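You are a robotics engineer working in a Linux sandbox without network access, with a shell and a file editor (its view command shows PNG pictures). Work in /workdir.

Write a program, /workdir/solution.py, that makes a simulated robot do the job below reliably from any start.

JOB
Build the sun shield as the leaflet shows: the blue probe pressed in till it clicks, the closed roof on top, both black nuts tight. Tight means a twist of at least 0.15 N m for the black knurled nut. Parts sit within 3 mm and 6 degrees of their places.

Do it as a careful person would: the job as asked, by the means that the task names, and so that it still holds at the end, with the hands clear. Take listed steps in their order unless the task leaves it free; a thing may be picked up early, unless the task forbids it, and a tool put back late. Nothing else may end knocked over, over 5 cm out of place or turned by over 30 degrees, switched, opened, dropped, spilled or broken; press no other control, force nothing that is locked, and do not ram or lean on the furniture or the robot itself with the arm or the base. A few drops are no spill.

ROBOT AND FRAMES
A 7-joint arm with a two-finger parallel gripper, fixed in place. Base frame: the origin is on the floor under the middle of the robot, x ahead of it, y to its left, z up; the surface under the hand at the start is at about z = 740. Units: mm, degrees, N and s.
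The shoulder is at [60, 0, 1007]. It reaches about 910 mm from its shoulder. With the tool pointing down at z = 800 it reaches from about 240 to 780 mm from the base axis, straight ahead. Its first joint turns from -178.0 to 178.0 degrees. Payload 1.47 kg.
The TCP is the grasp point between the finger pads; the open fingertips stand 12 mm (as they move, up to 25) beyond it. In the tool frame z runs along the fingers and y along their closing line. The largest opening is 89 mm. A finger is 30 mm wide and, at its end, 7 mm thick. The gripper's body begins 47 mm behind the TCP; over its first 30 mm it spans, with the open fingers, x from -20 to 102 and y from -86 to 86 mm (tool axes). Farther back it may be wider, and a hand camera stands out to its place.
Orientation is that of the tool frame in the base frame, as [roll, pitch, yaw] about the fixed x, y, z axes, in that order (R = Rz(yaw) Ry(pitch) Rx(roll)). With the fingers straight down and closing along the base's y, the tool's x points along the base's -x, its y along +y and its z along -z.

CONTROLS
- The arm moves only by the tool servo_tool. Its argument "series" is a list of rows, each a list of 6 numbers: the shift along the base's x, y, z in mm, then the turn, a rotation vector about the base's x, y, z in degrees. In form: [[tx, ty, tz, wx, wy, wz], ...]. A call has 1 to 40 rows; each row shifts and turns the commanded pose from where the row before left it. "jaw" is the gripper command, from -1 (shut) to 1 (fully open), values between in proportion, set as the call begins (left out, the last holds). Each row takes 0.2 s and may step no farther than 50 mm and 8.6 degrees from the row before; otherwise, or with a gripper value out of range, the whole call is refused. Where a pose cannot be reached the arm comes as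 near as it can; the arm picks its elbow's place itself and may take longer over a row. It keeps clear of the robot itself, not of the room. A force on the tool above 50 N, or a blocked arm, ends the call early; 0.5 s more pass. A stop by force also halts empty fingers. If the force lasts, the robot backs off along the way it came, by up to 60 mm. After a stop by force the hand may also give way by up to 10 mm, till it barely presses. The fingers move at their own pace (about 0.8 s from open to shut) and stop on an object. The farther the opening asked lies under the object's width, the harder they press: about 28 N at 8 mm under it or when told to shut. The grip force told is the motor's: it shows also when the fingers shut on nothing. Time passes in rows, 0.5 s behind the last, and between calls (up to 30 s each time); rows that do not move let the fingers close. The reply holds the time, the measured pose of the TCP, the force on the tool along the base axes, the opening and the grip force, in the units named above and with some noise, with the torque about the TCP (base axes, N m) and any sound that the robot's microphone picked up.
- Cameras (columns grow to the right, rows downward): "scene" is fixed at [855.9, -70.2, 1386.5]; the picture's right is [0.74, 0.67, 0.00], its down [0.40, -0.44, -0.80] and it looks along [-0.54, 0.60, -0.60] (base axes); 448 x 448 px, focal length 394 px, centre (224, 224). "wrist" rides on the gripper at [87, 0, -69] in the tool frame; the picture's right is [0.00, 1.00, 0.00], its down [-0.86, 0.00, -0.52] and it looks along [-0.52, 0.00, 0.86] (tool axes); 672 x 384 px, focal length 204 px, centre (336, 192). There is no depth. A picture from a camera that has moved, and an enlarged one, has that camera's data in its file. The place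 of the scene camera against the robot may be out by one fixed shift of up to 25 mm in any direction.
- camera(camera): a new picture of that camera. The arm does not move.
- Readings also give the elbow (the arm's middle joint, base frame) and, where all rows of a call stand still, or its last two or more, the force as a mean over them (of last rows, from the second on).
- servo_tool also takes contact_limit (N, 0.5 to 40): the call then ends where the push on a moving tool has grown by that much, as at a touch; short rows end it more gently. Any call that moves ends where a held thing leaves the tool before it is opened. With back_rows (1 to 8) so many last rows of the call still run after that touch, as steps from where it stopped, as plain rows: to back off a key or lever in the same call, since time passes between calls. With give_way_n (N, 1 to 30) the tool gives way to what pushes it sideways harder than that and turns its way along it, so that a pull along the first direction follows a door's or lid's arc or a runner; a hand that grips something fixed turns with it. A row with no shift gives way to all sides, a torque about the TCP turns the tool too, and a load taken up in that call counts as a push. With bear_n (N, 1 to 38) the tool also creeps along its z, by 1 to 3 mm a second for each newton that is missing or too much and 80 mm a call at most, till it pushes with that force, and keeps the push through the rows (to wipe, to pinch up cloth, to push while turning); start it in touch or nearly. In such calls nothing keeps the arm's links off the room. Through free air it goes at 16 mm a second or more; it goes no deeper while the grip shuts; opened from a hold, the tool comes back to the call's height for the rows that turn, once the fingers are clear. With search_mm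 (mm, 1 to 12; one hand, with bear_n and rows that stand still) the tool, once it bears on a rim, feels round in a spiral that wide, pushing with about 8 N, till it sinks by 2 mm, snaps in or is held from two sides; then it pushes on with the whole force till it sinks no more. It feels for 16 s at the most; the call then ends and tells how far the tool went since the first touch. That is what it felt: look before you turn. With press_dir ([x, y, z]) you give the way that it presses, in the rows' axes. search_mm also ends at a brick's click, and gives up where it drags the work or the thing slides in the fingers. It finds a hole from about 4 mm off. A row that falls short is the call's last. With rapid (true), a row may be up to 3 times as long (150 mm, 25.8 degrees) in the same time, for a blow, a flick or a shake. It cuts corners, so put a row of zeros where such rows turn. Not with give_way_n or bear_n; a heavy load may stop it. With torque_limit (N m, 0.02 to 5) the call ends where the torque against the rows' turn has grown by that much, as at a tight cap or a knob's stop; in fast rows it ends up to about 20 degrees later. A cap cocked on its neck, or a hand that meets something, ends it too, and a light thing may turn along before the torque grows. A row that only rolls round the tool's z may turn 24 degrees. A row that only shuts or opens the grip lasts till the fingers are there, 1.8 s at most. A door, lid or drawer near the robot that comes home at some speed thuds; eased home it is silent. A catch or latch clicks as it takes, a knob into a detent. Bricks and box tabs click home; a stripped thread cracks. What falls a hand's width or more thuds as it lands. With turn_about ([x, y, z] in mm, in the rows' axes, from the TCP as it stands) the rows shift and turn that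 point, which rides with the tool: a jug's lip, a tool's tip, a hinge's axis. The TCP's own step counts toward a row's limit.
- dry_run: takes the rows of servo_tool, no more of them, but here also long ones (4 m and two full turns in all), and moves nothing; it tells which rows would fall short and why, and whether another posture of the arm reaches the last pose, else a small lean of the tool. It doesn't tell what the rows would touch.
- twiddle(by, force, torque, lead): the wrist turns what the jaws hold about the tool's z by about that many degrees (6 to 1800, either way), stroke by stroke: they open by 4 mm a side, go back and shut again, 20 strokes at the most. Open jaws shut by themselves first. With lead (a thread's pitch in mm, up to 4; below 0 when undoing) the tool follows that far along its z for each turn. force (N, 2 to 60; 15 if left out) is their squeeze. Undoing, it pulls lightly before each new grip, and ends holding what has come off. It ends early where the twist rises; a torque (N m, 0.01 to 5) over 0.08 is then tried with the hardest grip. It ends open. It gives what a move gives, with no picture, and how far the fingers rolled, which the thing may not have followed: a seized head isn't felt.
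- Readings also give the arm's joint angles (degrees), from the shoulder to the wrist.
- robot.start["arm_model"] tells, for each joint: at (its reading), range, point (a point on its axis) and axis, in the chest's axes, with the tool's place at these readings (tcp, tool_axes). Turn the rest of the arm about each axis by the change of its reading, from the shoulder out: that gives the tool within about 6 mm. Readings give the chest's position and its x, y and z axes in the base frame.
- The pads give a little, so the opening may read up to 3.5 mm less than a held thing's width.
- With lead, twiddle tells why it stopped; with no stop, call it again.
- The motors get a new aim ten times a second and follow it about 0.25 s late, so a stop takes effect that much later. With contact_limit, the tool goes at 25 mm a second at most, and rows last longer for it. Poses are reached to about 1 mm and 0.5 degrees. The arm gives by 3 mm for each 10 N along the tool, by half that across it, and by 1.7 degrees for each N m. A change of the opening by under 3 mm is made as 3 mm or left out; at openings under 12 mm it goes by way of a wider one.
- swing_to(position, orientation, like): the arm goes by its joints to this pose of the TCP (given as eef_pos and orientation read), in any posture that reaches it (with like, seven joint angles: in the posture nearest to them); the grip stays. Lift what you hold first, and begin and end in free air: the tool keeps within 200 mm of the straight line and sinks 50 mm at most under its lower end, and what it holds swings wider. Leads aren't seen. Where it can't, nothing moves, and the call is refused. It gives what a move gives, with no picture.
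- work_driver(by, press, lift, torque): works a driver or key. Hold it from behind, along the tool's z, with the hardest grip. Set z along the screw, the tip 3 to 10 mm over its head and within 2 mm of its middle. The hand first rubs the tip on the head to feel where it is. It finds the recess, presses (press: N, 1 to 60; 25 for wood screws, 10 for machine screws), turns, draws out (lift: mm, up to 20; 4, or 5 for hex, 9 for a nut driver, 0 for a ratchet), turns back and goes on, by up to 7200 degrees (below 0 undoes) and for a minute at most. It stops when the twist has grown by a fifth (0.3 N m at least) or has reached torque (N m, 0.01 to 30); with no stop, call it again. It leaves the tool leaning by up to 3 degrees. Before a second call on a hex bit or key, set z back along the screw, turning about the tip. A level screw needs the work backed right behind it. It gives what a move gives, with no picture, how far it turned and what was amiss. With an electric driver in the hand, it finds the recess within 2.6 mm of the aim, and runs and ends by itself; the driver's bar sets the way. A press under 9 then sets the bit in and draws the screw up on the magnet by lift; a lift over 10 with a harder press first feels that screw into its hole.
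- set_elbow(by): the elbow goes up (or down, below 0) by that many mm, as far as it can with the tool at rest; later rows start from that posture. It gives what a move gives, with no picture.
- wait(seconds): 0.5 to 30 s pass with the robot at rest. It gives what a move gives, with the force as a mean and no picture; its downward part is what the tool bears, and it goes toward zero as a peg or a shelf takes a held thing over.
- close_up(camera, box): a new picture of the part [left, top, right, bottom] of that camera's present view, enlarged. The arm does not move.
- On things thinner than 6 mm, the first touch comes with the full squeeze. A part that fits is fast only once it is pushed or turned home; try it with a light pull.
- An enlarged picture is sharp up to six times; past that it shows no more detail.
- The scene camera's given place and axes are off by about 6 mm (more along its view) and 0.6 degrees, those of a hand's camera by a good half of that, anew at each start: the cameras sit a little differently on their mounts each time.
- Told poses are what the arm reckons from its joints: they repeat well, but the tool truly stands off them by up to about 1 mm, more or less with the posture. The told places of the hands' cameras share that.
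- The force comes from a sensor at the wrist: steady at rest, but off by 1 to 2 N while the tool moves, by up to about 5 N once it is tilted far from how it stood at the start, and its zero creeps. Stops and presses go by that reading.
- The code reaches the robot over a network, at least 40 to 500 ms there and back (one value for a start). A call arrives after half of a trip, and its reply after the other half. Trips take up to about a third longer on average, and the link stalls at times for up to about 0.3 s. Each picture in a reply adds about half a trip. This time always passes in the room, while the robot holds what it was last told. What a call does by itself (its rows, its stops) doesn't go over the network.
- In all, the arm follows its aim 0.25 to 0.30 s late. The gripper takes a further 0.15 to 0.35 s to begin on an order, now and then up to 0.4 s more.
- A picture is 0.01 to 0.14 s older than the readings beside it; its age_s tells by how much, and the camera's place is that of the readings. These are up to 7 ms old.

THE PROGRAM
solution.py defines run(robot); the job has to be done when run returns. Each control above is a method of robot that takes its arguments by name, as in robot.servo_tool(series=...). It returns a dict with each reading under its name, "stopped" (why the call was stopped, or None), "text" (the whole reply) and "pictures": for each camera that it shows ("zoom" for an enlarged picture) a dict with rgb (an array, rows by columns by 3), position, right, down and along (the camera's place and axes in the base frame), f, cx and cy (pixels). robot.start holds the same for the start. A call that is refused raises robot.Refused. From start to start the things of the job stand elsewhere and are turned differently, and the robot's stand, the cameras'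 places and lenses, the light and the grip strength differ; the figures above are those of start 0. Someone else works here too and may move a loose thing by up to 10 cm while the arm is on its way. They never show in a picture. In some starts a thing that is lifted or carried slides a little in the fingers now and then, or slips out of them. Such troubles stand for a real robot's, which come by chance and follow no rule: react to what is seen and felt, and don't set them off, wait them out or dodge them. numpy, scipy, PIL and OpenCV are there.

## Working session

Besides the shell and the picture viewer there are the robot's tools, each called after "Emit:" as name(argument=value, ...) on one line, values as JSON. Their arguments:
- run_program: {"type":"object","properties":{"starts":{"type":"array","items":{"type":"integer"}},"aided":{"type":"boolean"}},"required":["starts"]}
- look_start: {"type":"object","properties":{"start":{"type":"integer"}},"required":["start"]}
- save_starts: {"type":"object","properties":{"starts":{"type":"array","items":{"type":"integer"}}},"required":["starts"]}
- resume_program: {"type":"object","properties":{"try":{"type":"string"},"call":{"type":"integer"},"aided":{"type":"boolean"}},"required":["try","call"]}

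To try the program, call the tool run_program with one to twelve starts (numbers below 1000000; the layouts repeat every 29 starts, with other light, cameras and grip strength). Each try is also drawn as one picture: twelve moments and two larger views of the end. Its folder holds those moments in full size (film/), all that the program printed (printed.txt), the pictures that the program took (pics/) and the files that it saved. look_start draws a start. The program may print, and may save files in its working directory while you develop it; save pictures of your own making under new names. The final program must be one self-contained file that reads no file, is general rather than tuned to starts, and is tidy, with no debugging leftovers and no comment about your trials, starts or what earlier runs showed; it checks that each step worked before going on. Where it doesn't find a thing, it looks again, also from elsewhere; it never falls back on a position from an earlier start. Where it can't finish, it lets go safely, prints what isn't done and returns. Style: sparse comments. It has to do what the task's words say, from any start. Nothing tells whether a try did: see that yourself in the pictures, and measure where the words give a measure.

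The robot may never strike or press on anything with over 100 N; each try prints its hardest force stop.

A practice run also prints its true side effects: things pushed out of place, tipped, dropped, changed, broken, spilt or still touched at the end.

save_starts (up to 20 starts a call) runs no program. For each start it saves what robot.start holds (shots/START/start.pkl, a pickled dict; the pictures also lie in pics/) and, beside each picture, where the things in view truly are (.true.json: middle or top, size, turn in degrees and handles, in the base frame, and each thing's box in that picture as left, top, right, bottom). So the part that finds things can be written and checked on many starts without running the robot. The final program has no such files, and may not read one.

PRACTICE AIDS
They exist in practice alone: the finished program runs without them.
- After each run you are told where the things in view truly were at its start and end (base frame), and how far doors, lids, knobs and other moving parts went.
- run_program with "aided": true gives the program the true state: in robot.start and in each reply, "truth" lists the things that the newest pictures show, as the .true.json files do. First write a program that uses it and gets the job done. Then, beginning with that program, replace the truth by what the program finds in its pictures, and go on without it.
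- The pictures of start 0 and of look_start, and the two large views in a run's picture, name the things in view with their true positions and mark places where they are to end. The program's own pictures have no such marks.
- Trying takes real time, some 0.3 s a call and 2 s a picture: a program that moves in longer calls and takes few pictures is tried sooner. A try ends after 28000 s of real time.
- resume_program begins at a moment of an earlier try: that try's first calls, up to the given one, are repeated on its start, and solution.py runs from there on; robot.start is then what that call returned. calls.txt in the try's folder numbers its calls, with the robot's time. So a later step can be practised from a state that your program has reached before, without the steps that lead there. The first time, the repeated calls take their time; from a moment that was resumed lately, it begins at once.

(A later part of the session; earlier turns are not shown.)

Emit:
run_program(starts=[2025,2026,2027,2028,2029,2030,2031,2032,2033,2034,2035,2036])

```text
start 2025: the program ran to its end; ended at 1067 s after 525 calls; force stops 0; side effects: none; picture: runs/065_start2025/film.png
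truly, at the start (base frame, mm): white louvre ring middle [352.0, 444.0, 749.0], turned -45.0 degrees; white louvre ring middle [379.0, 568.0, 749.0], turned 59.0 degrees; white louvre ring middle [438.0, 303.0, 749.0], turned 0.0 degrees; white shield roof middle [629.0, 516.0, 749.0], turned 178.0 degrees; blue air probe middle [635.0, 328.0, 747.0], turned -8.0 degrees; black knurled nut middle [467.0, 549.0, 747.0], turned -15.0 degrees; black knurled nut middle [554.0, 320.0, 747.0], turned 56.0 degrees
truly, at the end (base frame, mm): white louvre ring middle [525.0, 422.0, 813.0], turned 135.0 degrees; white louvre ring middle [525.0, 423.0, 831.0], turned -45.0 degrees; white louvre ring middle [524.0, 423.0, 795.0], turned -44.0 degrees; white shield roof middle [525.0, 423.0, 849.0], turned 135.0 degrees; black knurled nut middle [503.0, 444.0, 865.0], turned -90.0 degrees; black knurled nut middle [546.0, 401.0, 865.0], turned 7.0 degrees; shield stand middle [524.0, 423.0, 805.0], turned -45.0 degrees; wooden probe holder middle [539.0, 260.0, 747.0], turned -45.0 degrees; shield leaflet middle [774.0, 674.0, 873.0], turned -46.0 degrees; scrap tray middle [435.0, 753.0, 754.0], turned -45.0 degrees
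Trouble with the second nut: it slipped out of the fingers.
The sun shield is built.

start 2026: the program ran to its end; ended at 1006 s after 496 calls; force stops 0; side effects: none; picture: runs/065_start2026/film.png
truly, at the start (base frame, mm): white louvre ring middle [296.0, 561.0, 749.0], turned 110.0 degrees; white louvre ring middle [568.0, 447.0, 749.0], turned -13.0 degrees; white louvre ring middle [649.0, 367.0, 749.0], turned 42.0 degrees; white shield roof middle [458.0, 508.0, 749.0], turned -58.0 degrees; blue air probe middle [266.0, 417.0, 747.0], turned -121.0 degrees; black knurled nut middle [554.0, 260.0, 747.0], turned 59.0 degrees; black knurled nut middle [235.0, 518.0, 747.0], turned 123.0 degrees; black clamp knob middle [212.0, 834.0, 849.0], turned -45.0 degrees; orange battery cover middle [212.0, 834.0, 829.0], turned -45.0 degrees; green cell middle [212.0, 810.0, 790.0], turned -45.0 degrees; burnt cell middle [188.0, 834.0, 790.0], turned -45.0 degrees
truly, at the end (base frame, mm): white louvre ring middle [418.0, 388.0, 813.0], turned 135.0 degrees; white louvre ring middle [419.0, 387.0, 795.0], turned 135.0 degrees; white louvre ring middle [418.0, 387.0, 831.0], turned 135.0 degrees; white shield roof middle [418.0, 387.0, 849.0], turned -45.0 degrees; black knurled nut middle [440.0, 366.0, 865.0], turned 31.0 degrees; black knurled nut middle [397.0, 409.0, 865.0], turned 40.0 degrees; shield stand middle [418.0, 388.0, 805.0], turned -45.0 degrees; wooden probe holder middle [433.0, 225.0, 747.0], turned -45.0 degrees; shield leaflet middle [672.0, 650.0, 873.0], turned -50.0 degrees; scrap tray middle [329.0, 718.0, 754.0], turned -45.0 degrees
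Trouble with the roof: it slipped out of the fingers.
The sun shield is built.

start 2027: the program ran to its end; ended at 1043 s after 462 calls; force stops 0; side effects: none; picture: runs/065_start2027/film.png
truly, at the start (base frame, mm): white louvre ring middle [154.0, 393.0, 749.0], turned -27.0 degrees; white louvre ring middle [486.0, 274.0, 749.0], turned -167.0 degrees; white louvre ring middle [279.0, 449.0, 749.0], turned 25.0 degrees; white shield roof middle [513.0, 483.0, 749.0], turned -149.0 degrees; blue air probe middle [240.0, 295.0, 747.0], turned 41.0 degrees; black knurled nut middle [221.0, 520.0, 747.0], turned -139.0 degrees; black knurled nut middle [326.0, 266.0, 747.0], turned 147.0 degrees
truly, at the end (base frame, mm): white louvre ring middle [383.0, 353.0, 831.0], turned -44.0 degrees; white louvre ring middle [384.0, 353.0, 795.0], turned -44.0 degrees; white louvre ring middle [384.0, 353.0, 813.0], turned 136.0 degrees; white shield roof middle [383.0, 353.0, 849.0], turned -44.0 degrees; black knurled nut middle [362.0, 374.0, 865.0], turned 132.0 degrees; black knurled nut middle [405.0, 332.0, 865.0], turned 156.0 degrees; shield stand middle [383.0, 353.0, 805.0], turned -44.0 degrees; wooden probe holder middle [397.0, 190.0, 747.0], turned -45.0 degrees; shield leaflet middle [635.0, 620.0, 873.0], turned -49.0 degrees; scrap tray middle [293.0, 682.0, 754.0], turned -45.0 degrees
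Trouble with the probe: the probe has moved.
The sun shield is built.

start 2028: the program ran to its end; ended at 965 s after 459 calls; force stops 0; side effects: none; picture: runs/065_start2028/film.png
truly, at the start (base frame, mm): white louvre ring middle [221.0, 417.0, 749.0], turned 148.0 degrees; white louvre ring middle [145.0, 535.0, 749.0], turned 1.0 degrees; white louvre ring middle [263.0, 581.0, 749.0], turned -28.0 degrees; white shield roof middle [537.0, 382.0, 749.0], turned -91.0 degrees; blue air probe middle [565.0, 479.0, 747.0], turned 147.0 degrees; black knurled nut middle [497.0, 298.0, 747.0], turned -23.0 degrees; black knurled nut middle [469.0, 535.0, 747.0], turned 132.0 degrees
truly, at the end (base frame, mm): white louvre ring middle [383.0, 423.0, 795.0], turned 134.0 degrees; white louvre ring middle [383.0, 423.0, 831.0], turned 134.0 degrees; white louvre ring middle [383.0, 423.0, 813.0], turned -46.0 degrees; white shield roof middle [383.0, 423.0, 849.0], turned -46.0 degrees; black knurled nut middle [361.0, 444.0, 865.0], turned -44.0 degrees; black knurled nut middle [403.0, 401.0, 865.0], turned 91.0 degrees; shield stand middle [382.0, 423.0, 805.0], turned -46.0 degrees; wooden probe holder middle [397.0, 260.0, 747.0], turned -45.0 degrees; shield leaflet middle [630.0, 692.0, 873.0], turned -51.0 degrees; scrap tray middle [293.0, 753.0, 754.0], turned -45.0 degrees
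Trouble with the second nut: it slipped out of the fingers.
The sun shield is built.

start 2029: the program ran to its end; ended at 1073 s after 470 calls; force stops 0; side effects: none; picture: runs/065_start2029/film.png
truly, at the start (base frame, mm): white louvre ring middle [258.0, 301.0, 749.0], turned -49.0 degrees; white louvre ring middle [404.0, 587.0, 749.0], turned -152.0 degrees; white louvre ring middle [498.0, 503.0, 749.0], turned 87.0 degrees; white shield roof middle [583.0, 348.0, 749.0], turned -88.0 degrees; blue air probe middle [300.0, 436.0, 747.0], turned 124.0 degrees; black knurled nut middle [452.0, 151.0, 747.0], turned -142.0 degrees; black knurled nut middle [478.0, 190.0, 747.0], turned 82.0 degrees; shield stand middle [383.0, 352.0, 805.0], turned -45.0 degrees; black clamp knob middle [177.0, 799.0, 849.0], turned -45.0 degrees; scrap tray middle [293.0, 682.0, 754.0], turned -45.0 degrees; orange battery cover middle [177.0, 799.0, 829.0], turned -45.0 degrees; green cell middle [177.0, 775.0, 790.0], turned -45.0 degrees; burnt cell middle [153.0, 799.0, 790.0], turned -45.0 degrees; green cell middle [201.0, 799.0, 790.0], turned -45.0 degrees; field battery base middle [177.0, 799.0, 797.0], turned -45.0 degrees
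truly, at the end (base frame, mm): white louvre ring middle [384.0, 352.0, 795.0], turned -44.0 degrees; white louvre ring middle [384.0, 352.0, 831.0], turned -44.0 degrees; white louvre ring middle [383.0, 353.0, 813.0], turned 136.0 degrees; white shield roof middle [383.0, 353.0, 849.0], turned 136.0 degrees; black knurled nut middle [362.0, 373.0, 865.0], turned -173.0 degrees; black knurled nut middle [405.0, 331.0, 865.0], turned 41.0 degrees; shield stand middle [383.0, 352.0, 805.0], turned -44.0 degrees; wooden probe holder middle [397.0, 190.0, 747.0], turned -45.0 degrees; shield leaflet middle [640.0, 622.0, 873.0], turned -42.0 degrees; scrap tray middle [293.0, 682.0, 754.0], turned -45.0 degrees
Trouble with the roof: the roof has moved.
The sun shield is built.

start 2030: the program ran to its end; ended at 959 s after 483 calls; force stops 0; side effects: none; picture: runs/065_start2030/film.png
truly, at the start (base frame, mm): white louvre ring middle [195.0, 510.0, 749.0], turned 85.0 degrees; white louvre ring middle [402.0, 599.0, 749.0], turned 79.0 degrees; white louvre ring middle [517.0, 552.0, 749.0], turned -158.0 degrees; white shield roof middle [622.0, 389.0, 749.0], turned -67.0 degrees; blue air probe middle [417.0, 307.0, 747.0], turned 98.0 degrees; black knurled nut middle [255.0, 412.0, 747.0], turned -58.0 degrees; black knurled nut middle [504.0, 341.0, 747.0], turned 129.0 degrees; wooden probe holder middle [468.0, 260.0, 747.0], turned -45.0 degrees; shield stand middle [454.0, 423.0, 805.0], turned -45.0 degrees
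truly, at the end (base frame, mm): white louvre ring middle [455.0, 422.0, 831.0], turned 135.0 degrees; white louvre ring middle [455.0, 422.0, 813.0], turned 135.0 degrees; white louvre ring middle [454.0, 422.0, 795.0], turned -45.0 degrees; white shield roof middle [455.0, 422.0, 849.0], turned -45.0 degrees; black knurled nut middle [433.0, 444.0, 865.0], turned -115.0 degrees; black knurled nut middle [475.0, 401.0, 865.0], turned 54.0 degrees; shield stand middle [454.0, 422.0, 805.0], turned -45.0 degrees; wooden probe holder middle [468.0, 260.0, 747.0], turned -45.0 degrees; shield leaflet middle [707.0, 684.0, 873.0], turned -42.0 degrees; scrap tray middle [364.0, 753.0, 754.0], turned -45.0 degrees
Trouble with the first ring: the ring has moved.
The sun shield is built.

start 2031: the program ran to its end; ended at 1030 s after 511 calls; force stops 0; side effects: none; picture: runs/065_start2031/film.png
truly, at the start (base frame, mm): white louvre ring middle [211.0, 359.0, 749.0], turned -71.0 degrees; white louvre ring middle [292.0, 587.0, 749.0], turned -5.0 degrees; white louvre ring middle [453.0, 534.0, 749.0], turned -106.0 degrees; white shield roof middle [480.0, 380.0, 749.0], turned -175.0 degrees; blue air probe middle [386.0, 338.0, 747.0], turned 167.0 degrees; black knurled nut middle [380.0, 238.0, 747.0], turned 150.0 degrees; black knurled nut middle [440.0, 295.0, 747.0], turned -71.0 degrees; shield stand middle [313.0, 423.0, 805.0], turned -45.0 degrees; wooden probe holder middle [327.0, 260.0, 747.0], turned -45.0 degrees
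truly, at the end (base frame, mm): white louvre ring middle [312.0, 424.0, 795.0], turned -46.0 degrees; white louvre ring middle [312.0, 424.0, 813.0], turned 134.0 degrees; white louvre ring middle [312.0, 424.0, 831.0], turned -46.0 degrees; white shield roof middle [312.0, 424.0, 849.0], turned -46.0 degrees; black knurled nut middle [291.0, 445.0, 865.0], turned 7.0 degrees; black knurled nut middle [333.0, 402.0, 865.0], turned -135.0 degrees; shield stand middle [312.0, 423.0, 805.0], turned -46.0 degrees; wooden probe holder middle [327.0, 260.0, 747.0], turned -45.0 degrees; shield leaflet middle [570.0, 688.0, 873.0], turned -48.0 degrees; scrap tray middle [223.0, 753.0, 754.0], turned -45.0 degrees
Trouble with the first nut: it slipped out of the fingers.
Trouble with the first nut: it slipped out of the fingers.
The sun shield is built.

start 2032: the program ran to its end; ended at 1115 s after 443 calls; force stops 0; side effects: none; picture: runs/065_start2032/film.png
truly, at the start (base frame, mm): white louvre ring middle [140.0, 420.0, 749.0], turned 149.0 degrees; white louvre ring middle [180.0, 601.0, 749.0], turned 70.0 degrees; white louvre ring middle [450.0, 487.0, 749.0], turned 133.0 degrees; white shield roof middle [214.0, 306.0, 749.0], turned 105.0 degrees; blue air probe middle [458.0, 304.0, 747.0], turned 105.0 degrees; black knurled nut middle [224.0, 503.0, 747.0], turned -131.0 degrees; black knurled nut middle [397.0, 223.0, 747.0], turned -155.0 degrees; wooden probe holder middle [327.0, 260.0, 747.0], turned -45.0 degrees; shield stand middle [313.0, 423.0, 805.0], turned -45.0 degrees
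truly, at the end (base frame, mm): white louvre ring middle [311.0, 424.0, 813.0], turned 133.0 degrees; white louvre ring middle [311.0, 424.0, 831.0], turned 133.0 degrees; white louvre ring middle [311.0, 424.0, 795.0], turned 133.0 degrees; white shield roof middle [311.0, 424.0, 849.0], turned 133.0 degrees; black knurled nut middle [331.0, 401.0, 865.0], turned 104.0 degrees; black knurled nut middle [290.0, 445.0, 865.0], turned 105.0 degrees; shield stand middle [311.0, 423.0, 805.0], turned -47.0 degrees; wooden probe holder middle [327.0, 260.0, 747.0], turned -45.0 degrees; shield leaflet middle [550.0, 691.0, 873.0], turned -46.0 degrees; scrap tray middle [223.0, 753.0, 754.0], turned -45.0 degrees
The sun shield is built.

start 2033: the program ran to its end; ended at 1024 s after 496 calls; force stops 0; side effects: none; picture: runs/065_start2033/film.png
truly, at the start (base frame, mm): white louvre ring middle [265.0, 482.0, 749.0], turned -65.0 degrees; white louvre ring middle [357.0, 550.0, 749.0], turned -41.0 degrees; white louvre ring middle [453.0, 593.0, 749.0], turned 117.0 degrees; white shield roof middle [634.0, 423.0, 749.0], turned -164.0 degrees; blue air probe middle [428.0, 283.0, 747.0], turned 40.0 degrees; black knurled nut middle [387.0, 356.0, 747.0], turned -77.0 degrees; black knurled nut middle [586.0, 538.0, 747.0], turned 85.0 degrees; wooden probe holder middle [468.0, 260.0, 747.0], turned -45.0 degrees; shield stand middle [454.0, 423.0, 805.0], turned -45.0 degrees
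truly, at the end (base frame, mm): white louvre ring middle [454.0, 423.0, 831.0], turned -45.0 degrees; white louvre ring middle [454.0, 422.0, 795.0], turned -45.0 degrees; white louvre ring middle [454.0, 422.0, 813.0], turned 135.0 degrees; white shield roof middle [454.0, 423.0, 849.0], turned -45.0 degrees; black knurled nut middle [475.0, 401.0, 865.0], turned 179.0 degrees; black knurled nut middle [433.0, 444.0, 865.0], turned 11.0 degrees; shield stand middle [454.0, 422.0, 805.0], turned -45.0 degrees; wooden probe holder middle [468.0, 260.0, 747.0], turned -45.0 degrees; shield leaflet middle [696.0, 683.0, 873.0], turned -51.0 degrees; scrap tray middle [364.0, 753.0, 754.0], turned -45.0 degrees
Trouble with the first nut: it slipped out of the fingers.
The sun shield is built.

start 2034: the program ran to its end; ended at 1015 s after 501 calls; force stops 0; side effects: none; picture: runs/065_start2034/film.png
truly, at the start (base frame, mm): white louvre ring middle [154.0, 549.0, 749.0], turned 116.0 degrees; white louvre ring middle [282.0, 622.0, 749.0], turned 169.0 degrees; white louvre ring middle [312.0, 385.0, 749.0], turned -136.0 degrees; white shield roof middle [502.0, 590.0, 749.0], turned -134.0 degrees; blue air probe middle [238.0, 509.0, 747.0], turned -120.0 degrees; black knurled nut middle [349.0, 305.0, 747.0], turned 117.0 degrees; black knurled nut middle [475.0, 422.0, 747.0], turned 11.0 degrees; wooden probe holder middle [397.0, 331.0, 747.0], turned -45.0 degrees; shield stand middle [383.0, 494.0, 805.0], turned -45.0 degrees
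truly, at the end (base frame, mm): white louvre ring middle [382.0, 494.0, 831.0], turned 135.0 degrees; white louvre ring middle [382.0, 494.0, 813.0], turned -45.0 degrees; white louvre ring middle [383.0, 493.0, 795.0], turned -46.0 degrees; white shield roof middle [382.0, 494.0, 849.0], turned -46.0 degrees; black knurled nut middle [361.0, 515.0, 865.0], turned 73.0 degrees; black knurled nut middle [403.0, 472.0, 865.0], turned 43.0 degrees; shield stand middle [382.0, 494.0, 805.0], turned -46.0 degrees; wooden probe holder middle [397.0, 331.0, 747.0], turned -45.0 degrees; scrap tray middle [293.0, 824.0, 754.0], turned -45.0 degrees; shield leaflet middle [645.0, 769.0, 873.0], turned -43.0 degrees
Trouble with the first ring: the ring has moved.
The sun shield is built.

start 2035: the program ran to its end; ended at 922 s after 434 calls; force stops 0; side effects: none; picture: runs/065_start2035/film.png
truly, at the start (base frame, mm): white louvre ring middle [207.0, 510.0, 749.0], turned -42.0 degrees; white louvre ring middle [315.0, 550.0, 749.0], turned 57.0 degrees; white louvre ring middle [307.0, 330.0, 749.0], turned -44.0 degrees; white shield roof middle [479.0, 520.0, 749.0], turned 38.0 degrees; blue air probe middle [547.0, 332.0, 747.0], turned -21.0 degrees; black knurled nut middle [269.0, 433.0, 747.0], turned -58.0 degrees; black knurled nut middle [524.0, 290.0, 747.0], turned 140.0 degrees; shield stand middle [419.0, 387.0, 805.0], turned -45.0 degrees; black clamp knob middle [212.0, 834.0, 849.0], turned -45.0 degrees; scrap tray middle [329.0, 718.0, 754.0], turned -45.0 degrees; orange battery cover middle [212.0, 834.0, 829.0], turned -45.0 degrees; green cell middle [212.0, 810.0, 790.0], turned -45.0 degrees; burnt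 cell middle [188.0, 834.0, 790.0], turned -45.0 degrees; green cell middle [236.0, 834.0, 790.0], turned -45.0 degrees; field battery base middle [212.0, 834.0, 797.0], turned -45.0 degrees
truly, at the end (base frame, mm): white louvre ring middle [419.0, 389.0, 831.0], turned -45.0 degrees; white louvre ring middle [419.0, 389.0, 813.0], turned 135.0 degrees; white louvre ring middle [419.0, 389.0, 795.0], turned -45.0 degrees; white shield roof middle [418.0, 388.0, 849.0], turned 135.0 degrees; black knurled nut middle [397.0, 409.0, 865.0], turned -120.0 degrees; black knurled nut middle [440.0, 367.0, 865.0], turned 115.0 degrees; shield stand middle [418.0, 388.0, 805.0], turned -45.0 degrees; wooden probe holder middle [433.0, 225.0, 747.0], turned -45.0 degrees; shield leaflet middle [665.0, 651.0, 873.0], turned -49.0 degrees; scrap tray middle [329.0, 718.0, 754.0], turned -45.0 degrees
The sun shield is built.

start 2036: the program ran to its end; ended at 1097 s after 559 calls; force stops 0; side effects: none; picture: runs/065_start2036/film.png
truly, at the start (base frame, mm): white louvre ring middle [395.0, 248.0, 749.0], turned 111.0 degrees; white louvre ring middle [578.0, 457.0, 749.0], turned 139.0 degrees; white louvre ring middle [380.0, 446.0, 749.0], turned -94.0 degrees; white shield roof middle [691.0, 314.0, 749.0], turned 10.0 degrees; blue air probe middle [509.0, 73.0, 747.0], turned -1.0 degrees; black knurled nut middle [342.0, 356.0, 747.0], turned -28.0 degrees; black knurled nut middle [556.0, 222.0, 747.0], turned -61.0 degrees
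truly, at the end (base frame, mm): white louvre ring middle [488.0, 316.0, 795.0], turned -44.0 degrees; white louvre ring middle [489.0, 316.0, 813.0], turned 136.0 degrees; white louvre ring middle [488.0, 316.0, 831.0], turned 136.0 degrees; white shield roof middle [489.0, 316.0, 849.0], turned -44.0 degrees; black knurled nut middle [510.0, 295.0, 865.0], turned -81.0 degrees; black knurled nut middle [467.0, 337.0, 865.0], turned 172.0 degrees; shield stand middle [488.0, 316.0, 805.0], turned -44.0 degrees; wooden probe holder middle [503.0, 154.0, 747.0], turned -45.0 degrees; shield leaflet middle [737.0, 575.0, 873.0], turned -44.0 degrees; scrap tray middle [400.0, 647.0, 754.0], turned -45.0 degrees
Trouble with the first nut: it slipped out of the fingers.
Trouble with the first nut: it slipped out of the fingers.
Trouble with the second nut: it slipped out of the fingers.
Trouble with the second nut: the fingers met something.
The sun shield is built.
```

```bash
cd /workdir && for r in 060_start72 061_start72; do grep -E "^[0-9.]+ (stroke|pressed)" runs/$r/trace.txt | cut -c1-160; grep -E "torque grew" runs/$r/trace.txt | sed -E 's/.*(F \[[^]]*\] \[[^]]*\]).*\] (\[.*)/\1 \2/' | cut -c1-260; done
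```

```text
102.4 pressed [ 0.51  0.28 66.6 ] 1
830.9 stroke 45.099999999999994 -0.05 [ 0.71  0.25 -0.61] stopped in row 18: the torque grew by the amount asked; the commanded pose is now the measured one
839.4 stroke 3.0 -0.03 [ 0.31 -0.05 -0.31] stopped in row 4: the torque grew by the amount asked; the commanded pose is now the measured one
1133.2 stroke 50.30000000000001 0.04 [ 1.37 -0.02 -2.67] stopped in row 19: the torque grew by the amount asked; the commanded pose is now the measured one
1143.7 stroke 8.800000000000011 -0.03 [ 0.17 -0.02 -0.67] stopped in row 5: the torque grew by the amount asked; the commanded pose is now the measured one
1154.8 stroke 11.599999999999994 -0.09000000000000001 [0.07 0.08 0.13] stopped in row 6: the torque grew by the amount asked; the commanded pose is now the meas
1163.5 stroke 2.0 -0.03 [ 0.47  0.38 -0.57] stopped in row 4: the torque grew by the amount asked; the commanded pose is now the measured one
F [0.0, 0.2, 0.1] [0.09, -0.08, -0.16] ['stopped in row 18: the torque grew by the amount asked; the commanded pose is now the measured one']
830.9 stroke 45.099999999999994 -0.05 [ 0.71  0.25 -0.61] stopped in row 18: the torque grew by the amount asked; the commanded pose is now the measured one
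F [-0.7, -0.2, 1.0] [0.07, -0.01, -0.2] ['stopped in row 4: the torque grew by the amount asked; the commanded pose is now the measured one']
839.4 stroke 3.0 -0.03 [ 0.31 -0.05 -0.31] stopped in row 4: the torque grew by the amount asked; the commanded pose is now the measured one
F [0.2, -1.2, 1.6] [0.14, 0.09, -0.21] ['stopped in row 19: the torque grew by the amount asked; the commanded pose is now the measured one']
1133.2 stroke 50.30000000000001 0.04 [ 1.37 -0.02 -2.67] stopped in row 19: the torque grew by the amount asked; the commanded pose is now the measured one
F [-0.4, -0.4, 1.3] [0.0, -0.02, -0.11] ['stopped in row 5: the torque grew by the amount asked; the commanded pose is now the measured one']
1143.7 stroke 8.800000000000011 -0.03 [ 0.17 -0.02 -0.67] stopped in row 5: the torque grew by the amount asked; the commanded pose is now the measured one
F [-0.8, -0.4, 1.2] [0.03, -0.03, -0.09] ['stopped in row 6: the torque grew by the amount asked; the commanded pose is now the measured one']
1154.8 stroke 11.599999999999994 -0.09000000000000001 [0.07 0.08 0.13] stopped in row 6: the torque grew by the amount asked; the commanded pose is now the measured one
F [0.4, 0.1, 1.1] [0.07, 0.14, -0.23] ['stopped in row 4: the torque grew by the amount asked; the commanded pose is now the measured one']
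1163.5 stroke 2.0 -0.03 [ 0.47  0.38 -0.57] stopped in row 4: the torque grew by the amount asked; the commanded pose is now the measured one
263.8 pressed [ 0.3  -1.49 66.45] 1
1045.8 stroke 49.099999999999994 -0.049999999999999996 [ 1.22 -0.11 -0.98] stopped in row 19: the torque grew by the amount asked; the commanded pose is now the
1056.1 stroke 3.299999999999983 -0.039999999999999994 [ 0.32 -0.01  0.02] stopped in row 4: the torque grew by the amount asked; the commanded pose is now the m
1354.8 stroke 59.599999999999994 0.03 [ 0.92  0.27 -2.22] None
1369.0 stroke 5.300000000000011 -0.03 [-0.08 -0.03 -0.02] stopped in row 4: the torque grew by the amount asked; the commanded pose is now the measured one
F [0.4, 0.3, 0.1] [0.08, -0.06, -0.22] ['stopped in row 19: the torque grew by the amount asked; the commanded pose is now the measured one']
1045.8 stroke 49.099999999999994 -0.049999999999999996 [ 1.22 -0.11 -0.98] stopped in row 19: the torque grew by the amount asked; the commanded pose is now the measured one
F [0.1, 0.0, 0.6] [0.12, 0.03, -0.22] ['stopped in row 4: the torque grew by the amount asked; the commanded pose is now the measured one']
1056.1 stroke 3.299999999999983 -0.039999999999999994 [ 0.32 -0.01  0.02] stopped in row 4: the torque grew by the amount asked; the commanded pose is now the measured one
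F [-1.3, 0.9, 1.3] [0.13, -0.08, -0.21] ['stopped in row 4: the torque grew by the amount asked; the commanded pose is now the measured one']
1369.0 stroke 5.300000000000011 -0.03 [-0.08 -0.03 -0.02] stopped in row 4: the torque grew by the amount asked; the commanded pose is now the measured one
```

```bash
cd /workdir && cmp solution.py runs/065_start2036/solution.py && echo same_as_tested; grep -n -E "note|truth|open\(|pickle" solution.py | head; F=$(ls runs/06[345]_*/printed.txt); echo $F | wc -w; grep -l "shield is built" $F | wc -l; for k in "slipped out" "has moved" "met something"; do echo "$k: $(grep -l "$k" $F | wc -l) tries, $(cat $F | grep -c "$k") times"; done
```

```text
same_as_tested
36
36
slipped out: 11 tries, 16 times
has moved: 12 tries, 12 times
met something: 1 tries, 1 times
```

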